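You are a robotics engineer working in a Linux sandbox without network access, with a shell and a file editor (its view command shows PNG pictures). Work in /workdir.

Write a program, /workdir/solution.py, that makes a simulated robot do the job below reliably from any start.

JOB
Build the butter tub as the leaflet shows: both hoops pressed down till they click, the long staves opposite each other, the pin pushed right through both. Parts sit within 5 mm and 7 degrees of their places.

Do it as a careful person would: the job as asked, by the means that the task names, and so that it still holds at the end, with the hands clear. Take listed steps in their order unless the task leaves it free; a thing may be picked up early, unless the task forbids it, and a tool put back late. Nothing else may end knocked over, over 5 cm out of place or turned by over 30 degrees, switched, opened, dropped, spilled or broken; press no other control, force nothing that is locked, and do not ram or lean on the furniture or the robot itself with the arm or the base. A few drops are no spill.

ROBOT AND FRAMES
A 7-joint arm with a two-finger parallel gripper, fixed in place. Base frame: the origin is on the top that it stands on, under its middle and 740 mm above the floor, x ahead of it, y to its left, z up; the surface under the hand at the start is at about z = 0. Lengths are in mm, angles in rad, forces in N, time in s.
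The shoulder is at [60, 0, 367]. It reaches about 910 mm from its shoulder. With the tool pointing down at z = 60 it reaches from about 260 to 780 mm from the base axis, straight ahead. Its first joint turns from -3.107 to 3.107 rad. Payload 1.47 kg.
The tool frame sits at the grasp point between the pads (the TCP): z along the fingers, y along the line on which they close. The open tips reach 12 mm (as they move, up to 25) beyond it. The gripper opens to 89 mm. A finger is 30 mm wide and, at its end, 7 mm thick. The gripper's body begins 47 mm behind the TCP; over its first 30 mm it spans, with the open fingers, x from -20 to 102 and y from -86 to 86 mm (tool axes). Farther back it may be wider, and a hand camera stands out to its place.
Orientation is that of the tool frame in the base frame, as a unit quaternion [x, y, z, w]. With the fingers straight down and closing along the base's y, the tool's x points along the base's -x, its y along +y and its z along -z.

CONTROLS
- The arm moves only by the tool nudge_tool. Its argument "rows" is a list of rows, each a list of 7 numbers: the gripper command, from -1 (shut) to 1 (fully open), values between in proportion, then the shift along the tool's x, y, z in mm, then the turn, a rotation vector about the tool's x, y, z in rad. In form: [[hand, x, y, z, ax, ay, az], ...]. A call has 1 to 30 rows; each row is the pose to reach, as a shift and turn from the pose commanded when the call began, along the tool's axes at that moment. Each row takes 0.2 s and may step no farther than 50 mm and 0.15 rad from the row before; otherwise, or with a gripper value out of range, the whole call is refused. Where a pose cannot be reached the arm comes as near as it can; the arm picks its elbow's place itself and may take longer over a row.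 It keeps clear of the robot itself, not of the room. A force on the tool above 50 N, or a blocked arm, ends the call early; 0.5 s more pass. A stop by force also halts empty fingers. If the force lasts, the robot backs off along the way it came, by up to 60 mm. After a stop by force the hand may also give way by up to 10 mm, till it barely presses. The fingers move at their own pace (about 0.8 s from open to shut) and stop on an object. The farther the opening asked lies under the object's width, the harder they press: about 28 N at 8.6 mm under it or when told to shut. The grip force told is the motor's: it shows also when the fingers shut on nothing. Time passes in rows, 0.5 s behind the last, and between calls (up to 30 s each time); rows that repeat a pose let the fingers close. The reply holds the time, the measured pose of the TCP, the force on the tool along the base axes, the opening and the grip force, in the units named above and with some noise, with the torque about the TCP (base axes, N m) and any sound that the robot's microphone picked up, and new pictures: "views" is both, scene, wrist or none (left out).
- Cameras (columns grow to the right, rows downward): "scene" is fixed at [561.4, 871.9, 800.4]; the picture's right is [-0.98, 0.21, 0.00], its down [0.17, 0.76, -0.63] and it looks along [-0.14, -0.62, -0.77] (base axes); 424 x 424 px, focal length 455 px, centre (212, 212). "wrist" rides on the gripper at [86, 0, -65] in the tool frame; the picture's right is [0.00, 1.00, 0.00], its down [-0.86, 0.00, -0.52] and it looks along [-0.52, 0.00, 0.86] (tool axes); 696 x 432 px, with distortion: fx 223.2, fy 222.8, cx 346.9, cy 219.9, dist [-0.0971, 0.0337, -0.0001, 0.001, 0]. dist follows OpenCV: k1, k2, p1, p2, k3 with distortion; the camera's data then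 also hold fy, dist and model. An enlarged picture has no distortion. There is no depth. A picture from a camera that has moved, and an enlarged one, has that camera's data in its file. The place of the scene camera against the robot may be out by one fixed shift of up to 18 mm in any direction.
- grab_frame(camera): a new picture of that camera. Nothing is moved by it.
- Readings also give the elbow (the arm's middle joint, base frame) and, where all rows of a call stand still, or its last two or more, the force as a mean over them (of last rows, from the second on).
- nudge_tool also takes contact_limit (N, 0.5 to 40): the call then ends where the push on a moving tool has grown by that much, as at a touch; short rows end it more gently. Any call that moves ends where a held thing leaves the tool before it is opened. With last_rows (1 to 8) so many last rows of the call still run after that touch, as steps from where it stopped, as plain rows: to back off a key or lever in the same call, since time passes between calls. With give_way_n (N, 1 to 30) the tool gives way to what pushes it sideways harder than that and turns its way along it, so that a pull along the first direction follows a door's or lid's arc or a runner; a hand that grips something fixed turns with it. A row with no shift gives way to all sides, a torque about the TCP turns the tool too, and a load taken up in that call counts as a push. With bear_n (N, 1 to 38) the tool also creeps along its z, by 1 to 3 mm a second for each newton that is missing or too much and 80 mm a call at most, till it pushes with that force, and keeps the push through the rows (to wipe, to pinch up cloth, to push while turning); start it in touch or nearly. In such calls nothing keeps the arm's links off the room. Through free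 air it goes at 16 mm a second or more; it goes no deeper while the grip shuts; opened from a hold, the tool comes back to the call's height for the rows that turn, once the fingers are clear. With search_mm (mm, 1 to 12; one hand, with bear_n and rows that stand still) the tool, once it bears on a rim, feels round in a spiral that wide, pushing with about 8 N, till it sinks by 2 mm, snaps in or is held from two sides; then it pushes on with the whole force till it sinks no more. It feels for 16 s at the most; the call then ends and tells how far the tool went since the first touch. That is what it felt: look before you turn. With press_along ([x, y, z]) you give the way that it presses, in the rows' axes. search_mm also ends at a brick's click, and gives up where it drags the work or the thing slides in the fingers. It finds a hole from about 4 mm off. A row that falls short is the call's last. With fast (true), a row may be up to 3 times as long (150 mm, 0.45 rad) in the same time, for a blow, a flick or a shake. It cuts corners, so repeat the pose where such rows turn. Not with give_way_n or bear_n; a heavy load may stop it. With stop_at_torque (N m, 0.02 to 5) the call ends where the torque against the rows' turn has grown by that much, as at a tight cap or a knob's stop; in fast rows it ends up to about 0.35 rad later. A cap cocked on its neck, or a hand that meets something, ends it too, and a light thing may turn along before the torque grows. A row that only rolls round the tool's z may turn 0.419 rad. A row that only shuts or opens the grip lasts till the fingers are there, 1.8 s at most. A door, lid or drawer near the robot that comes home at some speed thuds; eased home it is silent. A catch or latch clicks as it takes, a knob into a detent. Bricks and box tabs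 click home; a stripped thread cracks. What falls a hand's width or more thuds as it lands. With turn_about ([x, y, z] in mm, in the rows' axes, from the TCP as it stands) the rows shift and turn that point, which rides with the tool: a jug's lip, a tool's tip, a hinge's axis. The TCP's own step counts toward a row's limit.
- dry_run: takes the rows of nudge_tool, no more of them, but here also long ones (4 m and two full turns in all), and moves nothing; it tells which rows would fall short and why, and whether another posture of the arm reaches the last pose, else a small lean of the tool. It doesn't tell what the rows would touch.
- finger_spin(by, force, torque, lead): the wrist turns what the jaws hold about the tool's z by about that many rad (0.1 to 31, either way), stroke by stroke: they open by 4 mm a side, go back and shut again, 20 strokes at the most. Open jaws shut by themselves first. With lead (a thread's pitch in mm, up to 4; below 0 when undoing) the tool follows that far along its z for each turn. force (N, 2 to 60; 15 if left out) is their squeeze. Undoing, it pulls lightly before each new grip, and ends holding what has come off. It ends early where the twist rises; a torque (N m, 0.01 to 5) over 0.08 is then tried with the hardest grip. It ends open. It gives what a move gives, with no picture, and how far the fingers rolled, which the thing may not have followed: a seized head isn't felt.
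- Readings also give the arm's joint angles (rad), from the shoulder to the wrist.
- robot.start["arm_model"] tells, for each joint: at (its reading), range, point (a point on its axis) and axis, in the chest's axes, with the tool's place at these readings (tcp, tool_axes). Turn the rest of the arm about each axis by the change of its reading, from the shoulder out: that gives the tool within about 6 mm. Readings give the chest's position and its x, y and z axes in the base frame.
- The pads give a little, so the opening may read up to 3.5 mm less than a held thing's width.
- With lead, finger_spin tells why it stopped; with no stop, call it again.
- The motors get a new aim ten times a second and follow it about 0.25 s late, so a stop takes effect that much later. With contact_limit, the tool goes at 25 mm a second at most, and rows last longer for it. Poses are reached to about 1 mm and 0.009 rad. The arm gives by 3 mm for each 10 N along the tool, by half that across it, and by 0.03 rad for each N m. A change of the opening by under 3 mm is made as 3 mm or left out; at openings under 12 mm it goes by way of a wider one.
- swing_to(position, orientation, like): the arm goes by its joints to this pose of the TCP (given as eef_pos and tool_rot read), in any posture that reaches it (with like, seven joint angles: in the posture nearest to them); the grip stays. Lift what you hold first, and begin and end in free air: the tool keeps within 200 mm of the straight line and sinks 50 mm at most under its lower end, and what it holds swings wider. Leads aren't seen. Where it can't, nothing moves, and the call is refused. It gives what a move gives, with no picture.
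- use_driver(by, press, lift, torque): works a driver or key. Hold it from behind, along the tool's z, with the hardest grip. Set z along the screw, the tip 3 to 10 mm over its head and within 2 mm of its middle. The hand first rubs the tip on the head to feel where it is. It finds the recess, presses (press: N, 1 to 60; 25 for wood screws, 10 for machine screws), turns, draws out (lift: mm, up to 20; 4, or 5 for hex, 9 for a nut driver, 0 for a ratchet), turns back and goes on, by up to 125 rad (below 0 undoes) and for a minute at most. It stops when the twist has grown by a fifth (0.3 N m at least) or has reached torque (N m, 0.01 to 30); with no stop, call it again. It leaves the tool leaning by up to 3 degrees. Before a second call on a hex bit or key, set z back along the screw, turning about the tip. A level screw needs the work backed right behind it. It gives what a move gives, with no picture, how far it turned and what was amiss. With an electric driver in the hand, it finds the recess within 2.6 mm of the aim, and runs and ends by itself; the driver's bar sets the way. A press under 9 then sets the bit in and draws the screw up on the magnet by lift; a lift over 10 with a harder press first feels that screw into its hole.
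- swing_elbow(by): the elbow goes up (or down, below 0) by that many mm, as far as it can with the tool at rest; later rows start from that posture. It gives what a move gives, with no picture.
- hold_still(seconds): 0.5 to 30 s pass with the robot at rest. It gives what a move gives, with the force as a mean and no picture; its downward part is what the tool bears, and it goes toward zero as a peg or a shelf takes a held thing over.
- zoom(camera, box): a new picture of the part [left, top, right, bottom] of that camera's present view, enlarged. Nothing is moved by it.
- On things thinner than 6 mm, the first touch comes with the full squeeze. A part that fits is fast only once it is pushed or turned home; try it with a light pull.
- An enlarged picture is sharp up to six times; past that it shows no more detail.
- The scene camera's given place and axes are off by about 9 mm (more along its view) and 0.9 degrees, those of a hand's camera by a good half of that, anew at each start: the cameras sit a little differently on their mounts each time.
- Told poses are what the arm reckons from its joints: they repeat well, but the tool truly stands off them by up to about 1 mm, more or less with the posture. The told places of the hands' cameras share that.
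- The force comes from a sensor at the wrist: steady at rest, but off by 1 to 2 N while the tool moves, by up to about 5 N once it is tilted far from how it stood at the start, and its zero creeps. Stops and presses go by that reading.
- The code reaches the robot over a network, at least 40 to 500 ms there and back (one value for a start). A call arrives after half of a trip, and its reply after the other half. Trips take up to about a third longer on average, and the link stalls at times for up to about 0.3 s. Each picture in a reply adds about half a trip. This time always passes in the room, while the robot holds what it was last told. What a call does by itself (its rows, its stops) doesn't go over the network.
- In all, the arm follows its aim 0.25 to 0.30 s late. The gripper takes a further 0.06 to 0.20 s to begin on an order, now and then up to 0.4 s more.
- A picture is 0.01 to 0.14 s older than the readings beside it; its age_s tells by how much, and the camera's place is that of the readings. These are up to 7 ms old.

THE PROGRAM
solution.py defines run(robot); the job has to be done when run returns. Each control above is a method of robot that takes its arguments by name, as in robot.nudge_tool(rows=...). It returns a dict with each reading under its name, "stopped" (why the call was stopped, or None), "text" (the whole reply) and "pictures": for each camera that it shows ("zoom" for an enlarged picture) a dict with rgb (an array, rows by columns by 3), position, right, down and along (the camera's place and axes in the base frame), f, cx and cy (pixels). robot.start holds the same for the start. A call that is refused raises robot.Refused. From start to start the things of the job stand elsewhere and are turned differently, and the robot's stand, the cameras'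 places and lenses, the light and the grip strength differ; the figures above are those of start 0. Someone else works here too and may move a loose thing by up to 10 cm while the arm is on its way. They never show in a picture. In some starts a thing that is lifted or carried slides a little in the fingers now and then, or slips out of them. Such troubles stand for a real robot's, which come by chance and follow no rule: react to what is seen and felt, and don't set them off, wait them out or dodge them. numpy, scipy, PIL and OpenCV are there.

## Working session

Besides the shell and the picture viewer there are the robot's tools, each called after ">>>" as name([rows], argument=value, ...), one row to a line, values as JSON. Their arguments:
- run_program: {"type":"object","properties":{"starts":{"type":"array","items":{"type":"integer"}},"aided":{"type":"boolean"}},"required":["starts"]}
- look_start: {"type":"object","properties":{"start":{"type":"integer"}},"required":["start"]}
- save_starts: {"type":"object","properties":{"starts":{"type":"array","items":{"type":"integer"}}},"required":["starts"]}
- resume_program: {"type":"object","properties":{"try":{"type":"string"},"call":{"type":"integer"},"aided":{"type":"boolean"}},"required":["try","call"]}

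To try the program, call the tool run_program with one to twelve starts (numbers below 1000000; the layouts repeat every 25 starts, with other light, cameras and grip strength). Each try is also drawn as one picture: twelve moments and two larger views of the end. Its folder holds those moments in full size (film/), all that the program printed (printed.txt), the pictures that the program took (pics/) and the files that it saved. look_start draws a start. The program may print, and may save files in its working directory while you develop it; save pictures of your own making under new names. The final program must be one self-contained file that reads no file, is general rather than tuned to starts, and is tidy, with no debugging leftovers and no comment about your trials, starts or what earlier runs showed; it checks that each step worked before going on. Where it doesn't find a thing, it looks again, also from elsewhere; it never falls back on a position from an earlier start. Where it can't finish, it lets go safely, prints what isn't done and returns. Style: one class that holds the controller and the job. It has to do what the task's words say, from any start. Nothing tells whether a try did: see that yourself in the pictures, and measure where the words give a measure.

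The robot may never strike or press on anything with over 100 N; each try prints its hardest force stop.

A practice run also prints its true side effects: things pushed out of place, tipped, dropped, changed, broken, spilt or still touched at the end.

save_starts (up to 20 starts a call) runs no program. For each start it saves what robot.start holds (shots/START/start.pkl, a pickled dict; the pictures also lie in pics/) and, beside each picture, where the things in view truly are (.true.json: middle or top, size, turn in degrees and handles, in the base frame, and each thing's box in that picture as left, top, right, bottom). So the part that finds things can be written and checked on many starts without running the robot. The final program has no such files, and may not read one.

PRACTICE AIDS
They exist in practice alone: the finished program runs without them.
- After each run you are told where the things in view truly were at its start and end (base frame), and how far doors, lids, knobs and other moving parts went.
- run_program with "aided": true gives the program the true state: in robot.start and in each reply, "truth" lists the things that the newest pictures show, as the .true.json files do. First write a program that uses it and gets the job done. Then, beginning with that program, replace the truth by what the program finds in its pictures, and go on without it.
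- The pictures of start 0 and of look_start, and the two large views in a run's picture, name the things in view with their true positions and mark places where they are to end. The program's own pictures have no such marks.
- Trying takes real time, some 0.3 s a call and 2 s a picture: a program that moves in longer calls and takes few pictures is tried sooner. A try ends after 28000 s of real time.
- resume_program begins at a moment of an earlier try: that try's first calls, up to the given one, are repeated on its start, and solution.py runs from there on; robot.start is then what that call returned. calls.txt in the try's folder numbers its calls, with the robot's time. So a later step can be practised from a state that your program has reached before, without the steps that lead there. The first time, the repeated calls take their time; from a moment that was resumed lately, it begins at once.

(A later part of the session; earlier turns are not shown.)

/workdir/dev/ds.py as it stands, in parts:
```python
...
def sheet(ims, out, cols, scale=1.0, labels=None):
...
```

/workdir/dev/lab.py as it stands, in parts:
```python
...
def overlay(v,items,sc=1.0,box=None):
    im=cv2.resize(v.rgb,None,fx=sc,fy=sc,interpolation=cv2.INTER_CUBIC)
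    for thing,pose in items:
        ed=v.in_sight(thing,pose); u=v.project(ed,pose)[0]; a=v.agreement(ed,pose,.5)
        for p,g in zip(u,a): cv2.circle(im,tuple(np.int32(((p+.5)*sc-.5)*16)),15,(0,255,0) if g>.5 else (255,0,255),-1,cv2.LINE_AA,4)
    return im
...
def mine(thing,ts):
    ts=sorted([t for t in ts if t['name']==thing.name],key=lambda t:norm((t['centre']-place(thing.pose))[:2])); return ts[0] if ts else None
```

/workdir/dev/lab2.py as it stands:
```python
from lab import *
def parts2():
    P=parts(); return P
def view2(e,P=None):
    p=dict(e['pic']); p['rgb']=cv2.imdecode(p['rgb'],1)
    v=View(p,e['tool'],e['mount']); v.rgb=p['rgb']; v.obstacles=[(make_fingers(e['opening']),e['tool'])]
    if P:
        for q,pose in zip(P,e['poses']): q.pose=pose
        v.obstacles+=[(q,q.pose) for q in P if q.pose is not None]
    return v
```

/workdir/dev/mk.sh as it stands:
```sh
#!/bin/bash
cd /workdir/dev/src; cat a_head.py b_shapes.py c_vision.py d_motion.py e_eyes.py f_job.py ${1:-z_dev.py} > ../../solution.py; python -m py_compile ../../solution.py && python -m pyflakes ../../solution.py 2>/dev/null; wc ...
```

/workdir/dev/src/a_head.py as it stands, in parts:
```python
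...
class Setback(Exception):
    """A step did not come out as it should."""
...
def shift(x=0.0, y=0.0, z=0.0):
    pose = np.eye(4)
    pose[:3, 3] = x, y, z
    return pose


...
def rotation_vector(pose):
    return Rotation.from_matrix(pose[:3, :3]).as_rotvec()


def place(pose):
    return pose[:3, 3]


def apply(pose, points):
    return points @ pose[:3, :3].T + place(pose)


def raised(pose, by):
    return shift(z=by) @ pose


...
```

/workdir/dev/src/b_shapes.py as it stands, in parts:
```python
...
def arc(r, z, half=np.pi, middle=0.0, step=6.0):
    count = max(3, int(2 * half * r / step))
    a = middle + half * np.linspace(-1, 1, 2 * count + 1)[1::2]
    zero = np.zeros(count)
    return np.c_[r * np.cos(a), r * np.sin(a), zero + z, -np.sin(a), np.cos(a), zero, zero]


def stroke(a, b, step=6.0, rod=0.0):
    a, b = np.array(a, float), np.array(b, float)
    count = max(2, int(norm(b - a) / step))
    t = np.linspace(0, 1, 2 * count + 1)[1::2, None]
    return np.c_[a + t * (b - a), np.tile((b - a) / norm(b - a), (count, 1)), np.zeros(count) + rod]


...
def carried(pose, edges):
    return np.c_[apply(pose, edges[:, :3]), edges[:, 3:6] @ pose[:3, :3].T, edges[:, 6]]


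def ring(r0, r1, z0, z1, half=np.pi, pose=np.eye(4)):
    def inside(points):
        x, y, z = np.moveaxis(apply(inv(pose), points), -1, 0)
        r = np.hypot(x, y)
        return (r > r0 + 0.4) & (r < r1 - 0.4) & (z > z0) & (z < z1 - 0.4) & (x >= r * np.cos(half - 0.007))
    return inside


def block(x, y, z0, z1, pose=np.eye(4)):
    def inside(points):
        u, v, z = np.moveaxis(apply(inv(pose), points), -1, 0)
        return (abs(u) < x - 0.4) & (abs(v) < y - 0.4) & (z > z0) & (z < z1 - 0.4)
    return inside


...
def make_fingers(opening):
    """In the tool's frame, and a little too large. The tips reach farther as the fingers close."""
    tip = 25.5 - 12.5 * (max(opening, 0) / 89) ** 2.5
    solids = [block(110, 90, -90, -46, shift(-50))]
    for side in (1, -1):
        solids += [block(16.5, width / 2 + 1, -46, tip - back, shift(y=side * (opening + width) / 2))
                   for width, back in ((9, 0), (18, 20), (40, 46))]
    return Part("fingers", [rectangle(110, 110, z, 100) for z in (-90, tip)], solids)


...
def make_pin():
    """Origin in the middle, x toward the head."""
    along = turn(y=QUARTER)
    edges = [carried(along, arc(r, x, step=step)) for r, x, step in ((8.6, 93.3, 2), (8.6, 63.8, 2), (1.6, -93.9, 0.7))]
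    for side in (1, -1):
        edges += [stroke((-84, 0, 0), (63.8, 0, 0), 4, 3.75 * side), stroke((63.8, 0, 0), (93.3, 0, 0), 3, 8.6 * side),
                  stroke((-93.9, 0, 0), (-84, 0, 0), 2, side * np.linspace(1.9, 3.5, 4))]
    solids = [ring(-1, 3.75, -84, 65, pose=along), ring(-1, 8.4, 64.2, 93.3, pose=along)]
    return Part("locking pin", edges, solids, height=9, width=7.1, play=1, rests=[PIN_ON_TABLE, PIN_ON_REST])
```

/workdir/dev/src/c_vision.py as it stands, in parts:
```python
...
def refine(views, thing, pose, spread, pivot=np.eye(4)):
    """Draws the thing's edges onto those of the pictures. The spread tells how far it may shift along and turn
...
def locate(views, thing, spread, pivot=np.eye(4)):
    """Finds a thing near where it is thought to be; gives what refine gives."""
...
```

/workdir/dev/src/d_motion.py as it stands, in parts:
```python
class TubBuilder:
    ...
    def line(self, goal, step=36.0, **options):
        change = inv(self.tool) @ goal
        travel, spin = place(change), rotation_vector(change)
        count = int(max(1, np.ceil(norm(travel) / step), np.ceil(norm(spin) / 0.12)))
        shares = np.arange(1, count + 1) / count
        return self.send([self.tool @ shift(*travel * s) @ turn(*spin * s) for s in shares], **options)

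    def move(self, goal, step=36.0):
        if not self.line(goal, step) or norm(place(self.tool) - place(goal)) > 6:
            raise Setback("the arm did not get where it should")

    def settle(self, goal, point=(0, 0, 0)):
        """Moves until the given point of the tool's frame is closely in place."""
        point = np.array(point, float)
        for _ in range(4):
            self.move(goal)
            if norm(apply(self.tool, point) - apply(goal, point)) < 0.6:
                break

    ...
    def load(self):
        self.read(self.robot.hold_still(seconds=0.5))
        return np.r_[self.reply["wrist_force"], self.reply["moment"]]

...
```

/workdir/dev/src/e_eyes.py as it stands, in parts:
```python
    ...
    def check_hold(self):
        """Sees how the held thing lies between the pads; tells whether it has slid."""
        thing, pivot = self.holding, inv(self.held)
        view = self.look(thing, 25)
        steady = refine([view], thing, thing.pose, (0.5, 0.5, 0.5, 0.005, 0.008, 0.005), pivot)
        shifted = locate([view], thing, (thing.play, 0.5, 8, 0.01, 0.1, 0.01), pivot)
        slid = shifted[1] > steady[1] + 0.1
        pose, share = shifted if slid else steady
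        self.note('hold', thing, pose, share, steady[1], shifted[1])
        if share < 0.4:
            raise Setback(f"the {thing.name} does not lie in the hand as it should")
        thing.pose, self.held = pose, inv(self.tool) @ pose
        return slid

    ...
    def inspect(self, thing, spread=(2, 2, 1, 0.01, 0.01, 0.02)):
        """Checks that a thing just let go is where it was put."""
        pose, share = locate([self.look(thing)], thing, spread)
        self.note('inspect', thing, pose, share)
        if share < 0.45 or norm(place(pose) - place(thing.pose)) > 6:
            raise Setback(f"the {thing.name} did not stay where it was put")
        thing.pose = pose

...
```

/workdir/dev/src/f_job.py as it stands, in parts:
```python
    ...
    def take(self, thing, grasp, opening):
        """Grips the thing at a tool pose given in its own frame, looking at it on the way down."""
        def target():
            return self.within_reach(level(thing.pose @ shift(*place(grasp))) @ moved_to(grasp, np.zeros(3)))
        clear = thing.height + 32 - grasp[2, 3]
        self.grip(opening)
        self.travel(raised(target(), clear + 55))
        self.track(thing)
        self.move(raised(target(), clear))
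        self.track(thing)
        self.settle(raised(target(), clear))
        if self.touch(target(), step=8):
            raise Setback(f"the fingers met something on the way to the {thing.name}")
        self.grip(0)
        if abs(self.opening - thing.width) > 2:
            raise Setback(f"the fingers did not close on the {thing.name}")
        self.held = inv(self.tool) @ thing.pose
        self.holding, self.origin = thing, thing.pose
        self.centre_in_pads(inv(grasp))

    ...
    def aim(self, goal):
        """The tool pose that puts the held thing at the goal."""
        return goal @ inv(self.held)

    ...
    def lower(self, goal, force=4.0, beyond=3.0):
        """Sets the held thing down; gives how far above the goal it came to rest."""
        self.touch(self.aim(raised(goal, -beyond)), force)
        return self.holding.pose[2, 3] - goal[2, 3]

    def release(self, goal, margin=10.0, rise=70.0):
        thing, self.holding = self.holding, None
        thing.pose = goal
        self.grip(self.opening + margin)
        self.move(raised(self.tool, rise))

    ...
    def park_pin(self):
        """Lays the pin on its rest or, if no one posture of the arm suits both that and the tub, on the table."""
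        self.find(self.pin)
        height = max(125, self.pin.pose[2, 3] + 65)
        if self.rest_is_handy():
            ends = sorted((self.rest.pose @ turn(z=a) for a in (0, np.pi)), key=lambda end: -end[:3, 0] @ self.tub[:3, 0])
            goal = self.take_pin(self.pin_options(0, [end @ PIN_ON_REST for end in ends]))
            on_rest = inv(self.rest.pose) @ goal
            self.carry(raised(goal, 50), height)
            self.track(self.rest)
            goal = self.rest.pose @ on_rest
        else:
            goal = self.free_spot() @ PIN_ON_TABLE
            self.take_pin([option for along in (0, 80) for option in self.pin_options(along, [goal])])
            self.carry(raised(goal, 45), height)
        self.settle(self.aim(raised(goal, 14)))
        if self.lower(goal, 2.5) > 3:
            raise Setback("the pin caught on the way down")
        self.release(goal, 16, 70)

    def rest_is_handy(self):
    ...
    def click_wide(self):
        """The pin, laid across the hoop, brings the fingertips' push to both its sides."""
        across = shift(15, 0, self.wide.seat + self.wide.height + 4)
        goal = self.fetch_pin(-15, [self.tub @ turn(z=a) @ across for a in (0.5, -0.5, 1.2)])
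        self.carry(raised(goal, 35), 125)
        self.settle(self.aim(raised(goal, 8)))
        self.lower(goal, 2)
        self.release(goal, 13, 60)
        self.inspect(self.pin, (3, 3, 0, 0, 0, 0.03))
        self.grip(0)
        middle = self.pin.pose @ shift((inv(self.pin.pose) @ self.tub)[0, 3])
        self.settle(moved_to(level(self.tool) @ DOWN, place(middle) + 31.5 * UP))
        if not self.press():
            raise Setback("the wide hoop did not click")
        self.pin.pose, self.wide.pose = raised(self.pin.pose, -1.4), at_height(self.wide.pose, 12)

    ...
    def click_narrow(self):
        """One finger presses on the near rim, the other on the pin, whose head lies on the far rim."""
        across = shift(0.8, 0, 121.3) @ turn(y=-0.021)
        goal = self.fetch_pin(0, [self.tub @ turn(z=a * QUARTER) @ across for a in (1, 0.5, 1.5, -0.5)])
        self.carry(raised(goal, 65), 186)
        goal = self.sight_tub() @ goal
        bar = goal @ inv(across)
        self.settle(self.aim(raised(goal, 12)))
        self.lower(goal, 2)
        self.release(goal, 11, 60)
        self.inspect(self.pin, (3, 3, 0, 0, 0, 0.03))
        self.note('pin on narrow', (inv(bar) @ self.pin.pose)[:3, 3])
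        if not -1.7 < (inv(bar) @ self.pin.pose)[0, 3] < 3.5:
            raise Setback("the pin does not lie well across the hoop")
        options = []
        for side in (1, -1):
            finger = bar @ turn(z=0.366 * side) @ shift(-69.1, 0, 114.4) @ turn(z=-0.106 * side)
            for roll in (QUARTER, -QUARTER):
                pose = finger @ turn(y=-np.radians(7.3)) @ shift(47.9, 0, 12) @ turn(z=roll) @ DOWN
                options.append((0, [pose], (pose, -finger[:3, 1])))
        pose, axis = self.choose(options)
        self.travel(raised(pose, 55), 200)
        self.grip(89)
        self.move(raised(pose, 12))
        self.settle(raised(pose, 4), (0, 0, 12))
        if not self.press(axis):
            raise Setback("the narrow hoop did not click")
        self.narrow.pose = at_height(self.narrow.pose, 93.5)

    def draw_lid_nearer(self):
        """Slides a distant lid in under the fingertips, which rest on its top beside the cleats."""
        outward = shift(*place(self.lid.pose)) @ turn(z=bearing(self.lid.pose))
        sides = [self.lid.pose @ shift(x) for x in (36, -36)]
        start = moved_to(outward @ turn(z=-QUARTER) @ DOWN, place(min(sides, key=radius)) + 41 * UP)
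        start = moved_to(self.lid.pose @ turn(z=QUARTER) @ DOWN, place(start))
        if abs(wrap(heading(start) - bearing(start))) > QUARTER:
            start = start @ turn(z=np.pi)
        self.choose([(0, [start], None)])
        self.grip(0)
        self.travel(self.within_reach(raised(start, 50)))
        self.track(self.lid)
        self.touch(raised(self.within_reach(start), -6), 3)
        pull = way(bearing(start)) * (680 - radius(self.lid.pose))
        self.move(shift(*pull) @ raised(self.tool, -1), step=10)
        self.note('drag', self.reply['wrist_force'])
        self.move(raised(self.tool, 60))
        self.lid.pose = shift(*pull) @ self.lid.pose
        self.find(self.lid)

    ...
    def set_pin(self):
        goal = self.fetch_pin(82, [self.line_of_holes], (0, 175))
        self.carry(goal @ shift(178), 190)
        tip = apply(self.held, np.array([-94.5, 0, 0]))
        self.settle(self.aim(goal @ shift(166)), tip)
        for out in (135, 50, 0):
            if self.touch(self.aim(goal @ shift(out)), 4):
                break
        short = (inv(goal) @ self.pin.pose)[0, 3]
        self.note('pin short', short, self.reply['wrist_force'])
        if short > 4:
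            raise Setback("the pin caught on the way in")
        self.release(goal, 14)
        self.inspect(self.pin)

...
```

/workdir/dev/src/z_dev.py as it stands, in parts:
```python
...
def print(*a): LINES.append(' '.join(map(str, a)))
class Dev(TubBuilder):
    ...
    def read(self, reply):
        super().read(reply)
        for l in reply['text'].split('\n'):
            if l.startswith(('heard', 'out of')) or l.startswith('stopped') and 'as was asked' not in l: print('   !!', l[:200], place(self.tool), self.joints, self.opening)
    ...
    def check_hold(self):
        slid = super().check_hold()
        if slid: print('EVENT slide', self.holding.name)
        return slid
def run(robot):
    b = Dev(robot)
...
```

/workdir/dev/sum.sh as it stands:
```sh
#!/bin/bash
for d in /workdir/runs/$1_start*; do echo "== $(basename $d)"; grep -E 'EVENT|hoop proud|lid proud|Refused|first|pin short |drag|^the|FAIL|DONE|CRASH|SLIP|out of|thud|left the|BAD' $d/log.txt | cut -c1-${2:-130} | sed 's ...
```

```bash
cd /workdir; dev/sum.sh 051
```

```text
== 051_start51
 [19 t105] hoop proud -0.24| [36 t236] hold locking pin d [ 2.3 0.1 -3.5] [-0.5 -3.4 -0. ] 0.71 0.52 0.71 err [ 1.4 -0.3 -3.7] tilt 3/24 BAD|EVENT slide locking pin|EVENT slide long stave| [43 t293] first 2.26 [0.4, 0.0, 0.6]|EVENT slide short stave| [79 t549] first 3.1 [0.2, 0.0, 0.3]| [80 t549] hold short stave d [ 0.6 0. -0.4] [ 0.1 -0.5 0.2] 0.56 0.56 0.59 err [ 0.8 -1.4 2.7] tilt 0/0 BAD| [103 t716] hoop proud 12.29| [121 t897] drag [-0.5, 1.0, 2.2]| [122 t898] still tub lid d [-1.9 11. 0. ] [0. 0. 0.7] 0.27 err [-1.6 -4. -0. ] tilt 0/0 BAD| [130 t952] lid proud 1.32| [136 t1001] hold locking pin d [ 0.6 -0.5 -3.5] [ 0.4 -0.6 0.5] 0.48 0.26 0.48 err [ 0.5 -0.9 -3.4] tilt 1/23 BAD|EVENT slide locking pin|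 [137 t1007] hold locking pin d [-2.1 0.2 0.5] [ 0.7 -0.9 -0.2] 0.51 0.28 0.51 err [-1.4 -0.9 -2.8] tilt 1/23 BAD|EVENT slide locking pin| [137 t1014] pin short 151.28 [0.2, -1.5, -0.1]|the pin caught on the way in| [138 t1021] hold locking pin d [-0.2 0. -0. ] [-0. -0. -0.] 0.45 0.45 0.46 err [-1.9 -0.5 -3.7] tilt 0/22 BAD| [142 t1048] hold locking pin d [-1.5 0.2 -4.4] [-0.3 -1.7 0.1] 0.51 0.28 0.51 err [-2.6 0.5 -3.8] tilt 2/23 BAD|EVENT slide locking pin| [143 t1054] hold locking pin d [-0.1 -0.3 -0. ] [-0. -0.1 0. ] 0.47 0.47 0.51 err [-2.8 -0.1 -4.3] tilt 0/23 BAD| [143 t1061] pin short 150.53 [0.0, -0.6, 0.5]|the pin caught on the way in| [148 t1096] hold locking pin d [-0.2 0.2 -3.6] [-0.1 -1.7 -0. ] 0.48 0.29 0.48 err [-1.8 -0.1 -2.6] tilt 2/23 BAD|EVENT slide locking pin| [149 t1102] hold locking pin d [-0.3 -0.3 0.1] [-0. -0. 0.2] 0.49 0.49 0.53 err [-1.6 -0.8 -3.9] tilt 0/23 BAD| [149 t1107] pin short 151.24 [-0.1, -2.6, -0.1]|the pin caught on the way in|FAILED the pin caught on the way in|
== 051_start53
 [16 t65] track wide hoop d [ -7.1 -10.8 0. ] [0. 0. 0.] 0.15 err [-37.8 29.6 -0. ] tilt 0/0 BAD|the wide hoop is no longer where it was| [17 t67] still wide hoop d [-4.5 -1. 0. ] [0. 0. 0.] 0.06 err [-49.9 57.8 -0. ] tilt 0/0 BAD| [25 t98] hoop proud -0.31|EVENT slide short stave| [107 t592] hoop proud 11.87| [125 t735] drag [0.9, 0.2, 1.3]| [126 t736] still tub lid d [-5.1 8.6 0. ] [ 0. 0. -1.4] 0.05 err [21.2 44.4 -0. ] tilt 0/0 BAD| [134 t770] lid proud 1.32| [148 t836] pin short -0.39 [0.3, 0.4, -0.2]|DONE 838.8|
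== 051_start54
 [19 t113] hoop proud -0.26| [101 t757] hoop proud 11.42| [123 t945] lid proud 1.73|EVENT slide locking pin|the locking pin does not lie in the hand as it should|FAILED the locking pin does not lie in the hand as it should|
== 051_start59
 [19 t96] hoop proud -0.25|EVENT slide long stave| [43 t279] first 2.22 [-0.6, 0.4, 0.5]|EVENT slide short stave| [79 t523] first 2.51 [0.2, 0.4, 0.5]| [94 t634] first 1.66 [-0.4, 0.0, 0.6]| [104 t699] hoop proud 11.39| [126 t890] lid proud 1.46| [132 t922] hold locking pin d [-0.8 -0.1 -4. ] [ 0.8 -1.8 0.3] 0.45 0.29 0.45 err [-1.3 -0.6 -3.3] tilt 2/23 BAD|EVENT slide locking pin| [133 t928] hold locking pin d [-0.2 0.4 0.2] [ 0. 0.1 -0.2] 0.48 0.48 0.56 err [-1.9 -0.6 -3.4] tilt 0/22 BAD| [133 t935] pin short 150.93 [-0.2, -0.7, -0.5]|the pin caught on the way in| [134 t941] hold locking pin d [-0.1 -0.2 -0.3] [-0. -0.1 0.1] 0.46 0.46 0.47 err [-1.1 -0.2 -4.2] tilt 0/22 BAD| [138 t978] hold locking pin d [-0.8 0.4 -7.4] [-1. -3.8 -0.2] 0.48 0.27 0.48 err [-1.4 -0.1 -6.6] tilt 4/23 BAD|EVENT slide locking pin| [139 t997] pin short 0.84 [0.1, 0.8, -0.3]|DONE 999.9|
```

```bash
cd /workdir/dev; export OMP_NUM_THREADS=1 OPENBLAS_NUM_THREADS=1; sed -i 's/    P=parts(); return P/    return parts()+[make_rest()]/' lab2.py; tail -22 ../runs/051_start51/log.txt | head -0; grep -n -A12 'lid proud' ../runs/051_start51/log.txt | cut -c1-150; python - <<'E'
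from lab2 import *
ims=[]
for r,ks in (('051_start51',(135,136,137)),('051_start53',(146,147,148))):
    L=load(r)['log']
    for k in ks:
        P=parts2(); v=view2(L[k],P); ims.append(overlay(v,[(P[6],P[6].pose)])[:,120:580])
sheet(ims,'a.png',3,1.0)
E
```

```text
207:  [130 t952] lid proud 1.32
208-  [131 t955] inspect tub lid d [ 0.6 -0.1  0.7] [-0.2 -0.1  0.5] 0.76 err [-0.1 -1.4  0.7] tilt 0/0
209-  [132 t955] ear long stave d [ 0.3  2.1 -0. ] [-0.1  0.1 -0.5] 0.63 err [ 0.  -0.9 -0.7] tilt 0/0
210-  [132 t955] ear long stave d [ 0.2 -2.9  0. ] [-0.4  0.2 -0.8] 0.72 err [-1.   0.3 -0.1] tilt 0/0
211-  [132 t955] choose 2.48 0
212-  [133 t963] still locking pin d [-2.  -0.1  0. ] [0. 0. 0.] 0.72 err [-1.5 -0.3  0.2] tilt 0/22
213-  [133 t963] choose 26.62 1
214-  wrist 1 [-1.   0.5  1.4  1.8  2.6 -1.3 -1. ]
215-  [134 t987] track locking pin d [ 1.4 -0.3  0. ] [0.  0.  0.1] 0.74 err [-0.1 -0.5  0.2] tilt 0/22
216-  [135 t989] track locking pin d [-0.3  0.8  0. ] [ 0.   0.  -0.1] 0.72 err [-0.3  0.3  0.2] tilt 0/22
217-  [136 t1001] hold locking pin d [ 0.6 -0.5 -3.5] [ 0.4 -0.6  0.5] 0.48 0.26 0.48 err [ 0.5 -0.9 -3.4] tilt 1/23 BAD
218-EVENT slide locking pin
219-  [137 t1007] hold locking pin d [-2.1  0.2  0.5] [ 0.7 -0.9 -0.2] 0.51 0.28 0.51 err [-1.4 -0.9 -2.8] tilt 1/23 BAD
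```

View /workdir/dev/a.png

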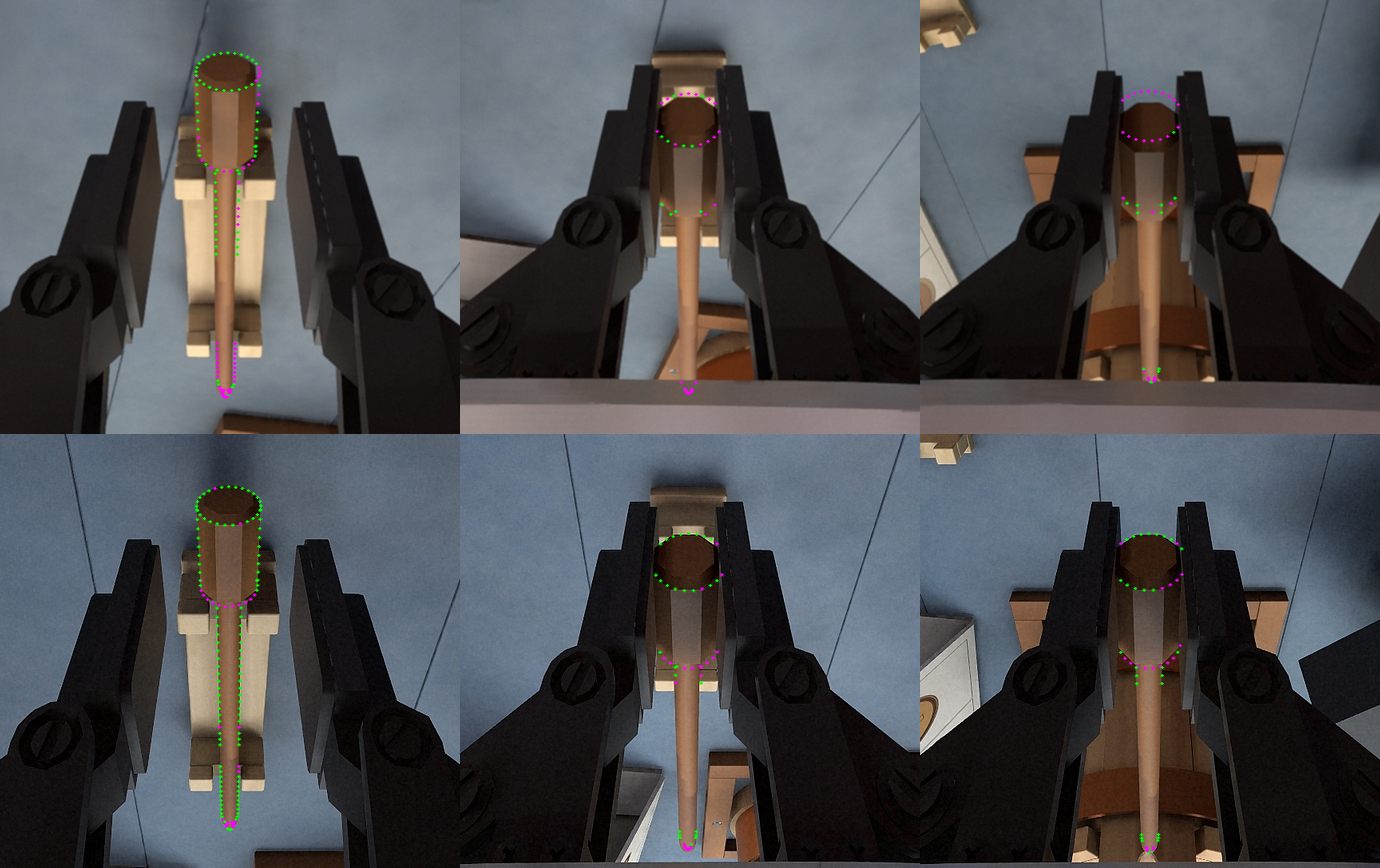

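```bash
cd /workdir/dev; export OMP_NUM_THREADS=1 OPENBLAS_NUM_THREADS=1; python - <<'E'
from lab2 import *
ims=[]
for r,ks in (('051_start51',(25,134,135,136)),('051_start53',(146,147))):
    L=load(r)['log']
    for k in ks:
        P=parts2(); v=view2(L[k],P); print(r,k,L[k]['kind'],v.f,L[k]['opening']); ims.append(cv2.resize(v.rgb[:,290:406],None,fx=2,fy=2,interpolation=cv2.INTER_CUBIC))
sheet(ims,'a.png',6,1.0)
E
```

```text
051_start51 25 track 262.9 31.8
051_start51 134 track 560.2 32.9
051_start51 135 track 491.4 32.9
051_start51 136 check_hold 419.7 16.4
051_start53 146 track 477.4 32.1
051_start53 147 check_hold 426.1 16.4
```

View /workdir/dev/a.png

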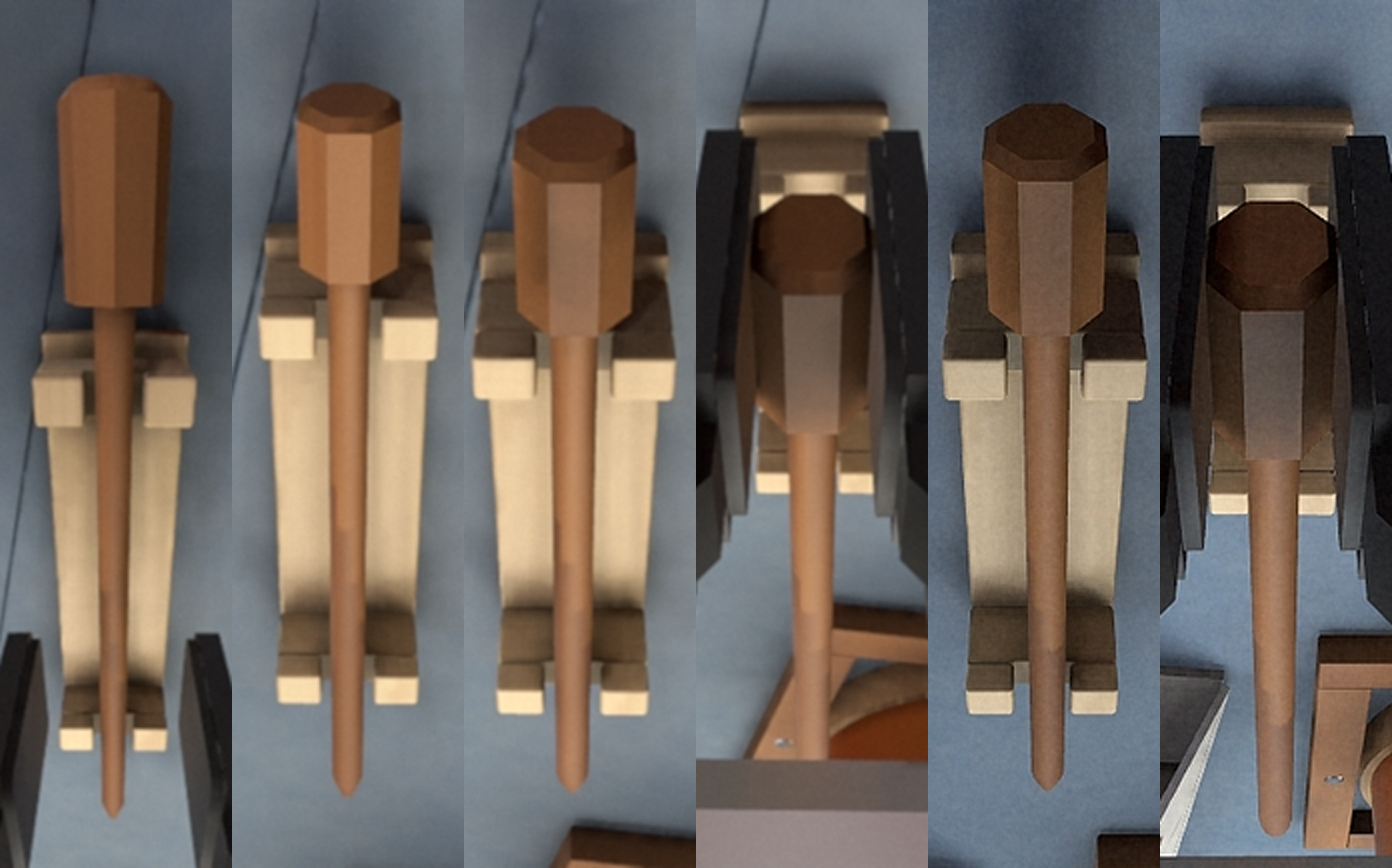

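```bash
cd /workdir/dev; export OMP_NUM_THREADS=1 OPENBLAS_NUM_THREADS=1; python - <<'E'
s=open('src/b_shapes.py').read()
def sub(a,b):
    global s
    assert s.count(a)==1,(s.count(a),a); s=s.replace(a,b)
sub("block(110, 90, -90, -46, shift(-50))","block(90, 90, -90, -46, shift(-66))")
sub("""    edges = [carried(along, arc(r, x, step=step)) for r, x, step in ((8.6, 93.3, 2), (8.6, 63.8, 2), (1.6, -93.9, 0.7))]
""","""    rims = (6.7, 94.4, 2), (8.5, 92.4, 2), (8.5, 63.8, 2), (1.6, -93.9, 0.7)
    edges = [carried(along, arc(r, x, step=step)) for r, x, step in rims]
""")
sub("stroke((63.8, 0, 0), (93.3, 0, 0), 3, 8.6 * side)","stroke((63.8, 0, 0), (92.4, 0, 0), 3, 8.5 * side)")
sub("ring(-1, 8.4, 64.2, 93.3, pose=along)]","ring(-1, 8.4, 64.2, 92.6, pose=along),\n              ring(-1, 6.7, 64.2, 94.4, pose=along)]")
open('src/b_shapes.py','w').write(s)
E
cat > t14.py <<'E'
from lab2 import *
ims=[]
for r in ('051_start51','051_start53','051_start54','051_start59'):
    L=load(r)['log']
    for k,e in enumerate(L):
        if e['kind']!='check_hold' or e['name']!='locking pin': continue
        P=parts2(); v=view2(e,P); q=P[6]
        if L[k-1]['kind']=='track': held=e['held']
        q.pose=e['tool']@held; piv=inv(held)
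        st=refine([v],q,q.pose,np.array((0.5, 0.5, 0.5, 0.005, 0.008, 0.005)),piv); sh=locate([v],q,(1,.5,8,.01,.1,.01),piv)
        t=mine(q,e['truth']); f=lambda p: (p[:3,:3].T@(place(p)-t['centre'])).round(1) if t else None
        print(r[-2:],k,'head' if e['opening']>12 else 'shaft',round(st[1],2),round(sh[1],2),f(q.pose),f(st[0]),f(sh[0]))
        if e['opening']>12: ims.append(overlay(v,[(q,st[0])])[:,270:430])
sheet(ims[:16],'a.png',8,1.0)
E
python t14.py
```

```text
51 26 shaft 0.59 0.62 [ 0.9 -0.6  0. ] [ 0.8 -0.4  0.5] [ 0.2 -0.5 -1.5]
51 27 shaft 0.57 0.61 [ 0.8 -1.1 -0.2] [ 0.8 -0.9  0.4] [ 0.2 -0.8 -1. ]
51 35 shaft 0.58 0.58 [-0.9 -1.1 -0.5] [-0.2 -1.1 -0.5] [-0.1 -0.7 -4.3]
51 36 shaft 0.57 0.66 [-0.5 -0.5 -0.1] [ 0.2 -0.4 -0.3] [ 0.3 -0.1 -4.7]
51 108 shaft 0.56 0.64 [ 1.  -0.3  0.1] [ 0.3 -0.2 -0.4] [ 0.2  0.1 -4.5]
51 109 shaft 0.6 0.63 [1.3 0.1 0.3] [0.4 0.4 0. ] [ 0.4  1.  -3.5]
51 115 shaft 0.61 0.66 [ 0.1 -0.8  0.1] [-0.8 -0.7 -0.3] [-0.8 -0.2 -3.8]
51 116 shaft 0.54 0.65 [ 0.3 -0.3  1.4] [ 0.2 -0.1  1.1] [-0.7  0.1 -2.8]
51 136 head 0.59 0.64 [-0.  -0.4  0.2] [-0.2 -0.3  0.2] [-1.5  0.2 -8.7]
51 137 head 0.71 0.71 [ 0.3 -0.5  0.2] [ 0.1 -0.7  0.1] [-0.4 -0.7 -0.1]
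51 138 head 0.63 0.65 [ 0.  -0.2 -0.7] [-0.2 -0.2 -0.7] [-0.4 -0.2 -3.2]
51 142 head 0.65 0.68 [-0.9  0.2  0.5] [-0.6  0.  -0. ] [-1.7  0.1 -3.6]
51 143 head 0.75 0.74 [-1.1 -0.   0.1] [-0.7 -0.2 -0.4] [-1.  -0.2 -0.4]
51 144 head 0.62 0.71 [-0.8  0.4  4.1] [-0.4  0.6  3.3] [-1.1  0.6 -0.2]
51 148 head 0.63 0.65 [-1.5 -0.3  1. ] [-1.1 -0.5  0.5] [ 0.1 -0.4 -1.9]
51 149 head 0.73 0.75 [-0.9 -0.7 -0.4] [-0.6 -0.9 -0.9] [-1.2 -0.9 -2.3]
53 32 shaft 0.77 0.8 [-1.9 -0.1  0.5] [-1.9 -0.5  0.5] [-1.9 -0.4  0.8]
53 33 shaft 0.72 0.75 [-1.5 -0.6  0.2] [-1.7 -0.9  0.2] [-1.9 -0.9  0.8]
53 41 shaft 0.76 0.8 [-1.2 -0.4 -0.2] [-1.1 -0.8 -0.1] [-1.  -0.8  0.7]
53 42 shaft 0.8 0.82 [-1.2 -0.4  0.3] [-1.2 -0.8  0.4] [-1.  -0.8  1.2]
53 112 shaft 0.79 0.81 [-1.5  0.  -0.3] [-1.4 -0.4 -0.3] [-1.3 -0.4 -0.1]
53 113 shaft 0.7 0.69 [-1.6 -0.5  0.1] [-1.4 -0.9  0.1] [-1.3 -0.9  0.3]
53 119 shaft 0.63 0.67 [-0.8 -0.2  0.7] [-0.7 -0.5  0.5] [-0.5 -0.6  1.8]
53 120 shaft 0.71 0.74 [-0.9 -0.4  0.5] [-0.9 -0.8  0.4] [-0.8 -0.8  0.8]
53 141 shaft 0.65 0.67 [ 0.5 -0.3  0.2] [-0.3  0.3 -0.2] [-0.4  0.3 -0.9]
53 142 shaft 0.65 0.67 [1.4 0.  0.8] [0.5 0.6 0.4] [ 0.5  0.6 -0.1]
53 147 head 0.75 0.75 [ 0.1  0.1 -0.3] [ 0.4  0.5 -0.1] [ 0.3  0.5 -0. ]
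53 148 head 0.75 0.76 [-0.2  0.2 -0.2] [0.1 0.7 0.1] [-0.6  0.7 -0.3]
54 26 shaft 0.57 0.66 [ 1.4  0.5 -0.3] [ 0.9  0.6 -0.1] [1.8 0.5 3. ]
54 27 shaft 0.59 0.61 [ 0.3  0.1 -0.3] [-0.3  0.1 -0.2] [-0.4  0.1 -0.1]
54 35 shaft 0.76 0.77 [-1.1 -0.6 -0.1] [-0.8 -0.7  0. ] [-0.8 -0.7 -0.1]
54 36 shaft 0.78 0.79 [-0.7 -0.3 -0. ] [-0.4 -0.2  0.1] [-0.2 -0.3  1.1]
54 106 shaft 0.77 0.78 [-0.6 -0.6  0.4] [-0.9 -0.6  0.5] [-0.8 -0.6  1. ]
54 107 shaft 0.56 0.61 [-1.1 -0.4  0.5] [-1.1 -0.4  0.6] [-0.9 -0.4  1.6]
54 113 shaft 0.56 0.59 [-0.8 -0.5  0.5] [-0.9 -0.6  0.4] [-0.3 -0.6  0.9]
54 114 shaft 0.73 0.76 [-0.9 -0.5  0.7] [-0.9 -0.5  0.4] [-0.7 -0.4  0.8]
54 130 shaft 0.65 0.67 [-0.6 -0.9 -0.8] [ 0.2 -0.9 -1.1] [ 0.3 -1.  -1.5]
54 131 shaft 0.62 0.65 [-0.5 -0.4  0.6] [ 0.3 -0.4  0.3] [ 0.4 -0.5 -0.2]
54 136 head 0.67 0.69 [-1.1 -0.3  0.6] [-0.7 -0.1  0.1] [-1.2 -0.  -1.8]
54 137 head 0.7 0.72 [-1.  -0.4  0.7] [-0.7 -0.2  0.3] [-1.  -0.3 -0.8]
59 26 shaft 0.74 0.75 [ 0.2  0.4 -0.1] [0.  0.2 0.2] [-0.   0.2  0.2]
59 27 shaft 0.7 0.71 [ 0.   0.5 -0.9] [ 0.3  0.2 -0.7] [ 0.3  0.3 -0.6]
59 35 shaft 0.74 0.74 [-0.9 -0.3  0.5] [-1.  -0.3  0.5] [-1.1 -0.5  1.2]
59 36 shaft 0.79 0.8 [-0.1 -0.2 -0.2] [ 0.  -0.3 -0.2] [ 0.1 -0.4 -0.2]
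59 109 shaft 0.76 0.76 [-0.4  0.3  0.8] [-0.4  0.2  0.7] [-0.4  0.3  0.6]
59 110 shaft 0.7 0.7 [-1.1  0.2 -0. ] [-1.4  0.1 -0.1] [-1.6  0.1 -0.2]
59 116 shaft 0.69 0.71 [-0.3  0.1  1.1] [-0.4 -0.1  0.7] [-0.5 -0.2  1.3]
59 117 shaft 0.75 0.76 [-0.  -0.2  0.6] [-0.  -0.3  0.3] [-0.  -0.3  0.1]
59 132 head 0.69 0.71 [-0.3 -0.5  0.6] [-0.  -0.4  0.1] [-1.4 -0.4 -2.1]
59 133 head 0.69 0.7 [-0.7 -0.9  0.3] [-0.4 -0.5 -0.3] [-1.2 -0.5 -1.4]
59 134 head 0.71 0.7 [ 0.2 -0.3 -0.1] [ 0.4  0.1 -0.7] [ 0.   0.1 -1.8]
59 138 head 0.66 0.66 [-0.1 -0.6  0.8] [ 0.  -0.6  0.4] [-0.5 -0.6 -0.6]
59 139 head 0.56 0.72 [ 0.2 -0.4  7. ] [ 0.7 -0.   6.1] [ 1.  -0.1  0.1]
```

View /workdir/dev/a.png

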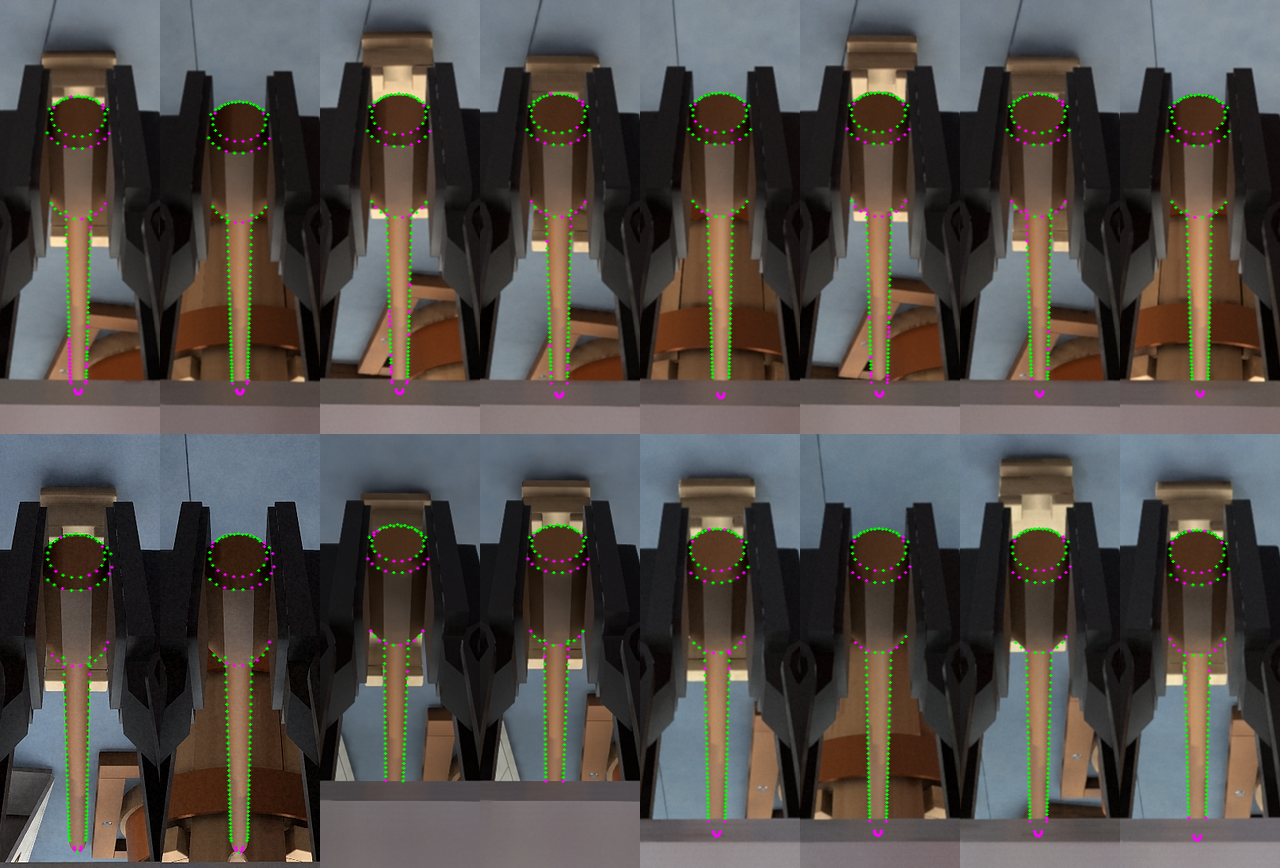

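```bash
cd /workdir/dev/src; python - <<'E'
def edit(f,*pairs):
    s=open(f).read()
    for a,b in pairs:
        assert s.count(a)==1,(s.count(a),a); s=s.replace(a,b)
    open(f,'w').write(s)
edit('e_eyes.py',('''        slid = shifted[1] > steady[1] + 0.1
''','''        slid = shifted[1] > steady[1] + (0.12 if thing is self.pin else 0.06)
'''),('''        thing.pose, self.held = pose, inv(self.tool) @ pose
''','''        if slid or thing is not self.pin:
            thing.pose, self.held = pose, inv(self.tool) @ pose
'''),('''        return slid
''','''        self.slid |= slid
        return slid
'''))
edit('f_job.py',
('self.holding, self.origin = thing, thing.pose','self.holding, self.origin, self.slid = thing, thing.pose, False'),
('''        self.settle(self.aim(raised(goal, 14)))
        if self.lower(goal, 2.5) > 3:
            raise Setback("the pin caught on the way down")
        self.release(goal, 16, 70)
''','''        self.lay_pin(goal)

    def lay_pin(self, goal):
        self.settle(self.aim(raised(goal, 15)))
        self.lower(goal, 2, 8)
        self.release(goal, 12, 60)
        self.inspect(self.pin, (3, 3, 0, 0, 0, 0.03))
'''),
('''        self.settle(self.aim(raised(goal, 8)))
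        self.lower(goal, 2)
        self.release(goal, 13, 60)
        self.inspect(self.pin, (3, 3, 0, 0, 0, 0.03))
''','''        self.lay_pin(goal)
'''),
('''        self.settle(self.aim(raised(goal, 12)))
        self.lower(goal, 2)
        self.release(goal, 11, 60)
        self.inspect(self.pin, (3, 3, 0, 0, 0, 0.03))
''','''        self.lay_pin(goal)
'''),
('''        self.move(shift(*pull) @ raised(self.tool, -1), step=10)
''','''        self.line(shift(*pull) @ self.tool, 6, bear_n=7, press_along=(-self.tool[2, :3]).tolist())
'''),
('''        tip = apply(self.held''','''        if self.slid:
            raise Setback("the pin has slid too far to be aimed")
        tip = apply(self.held'''),
('''        if short > 4:
''','''        if short > 4:
            self.move(self.aim(goal @ shift(178)), step=10)
'''))
edit('z_dev.py',("""        slid = super().check_hold()
        if slid: print('EVENT slide', self.holding.name)""","""        was = self.held; slid = super().check_hold()
        if slid: d = self.held @ inv(was); print('EVENT slide', self.holding.name, place(d), np.degrees(rotation_vector(d))[1].round())"""))
E
cd /workdir; dev/mk.sh
```

```text
1265 ../../solution.py
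```

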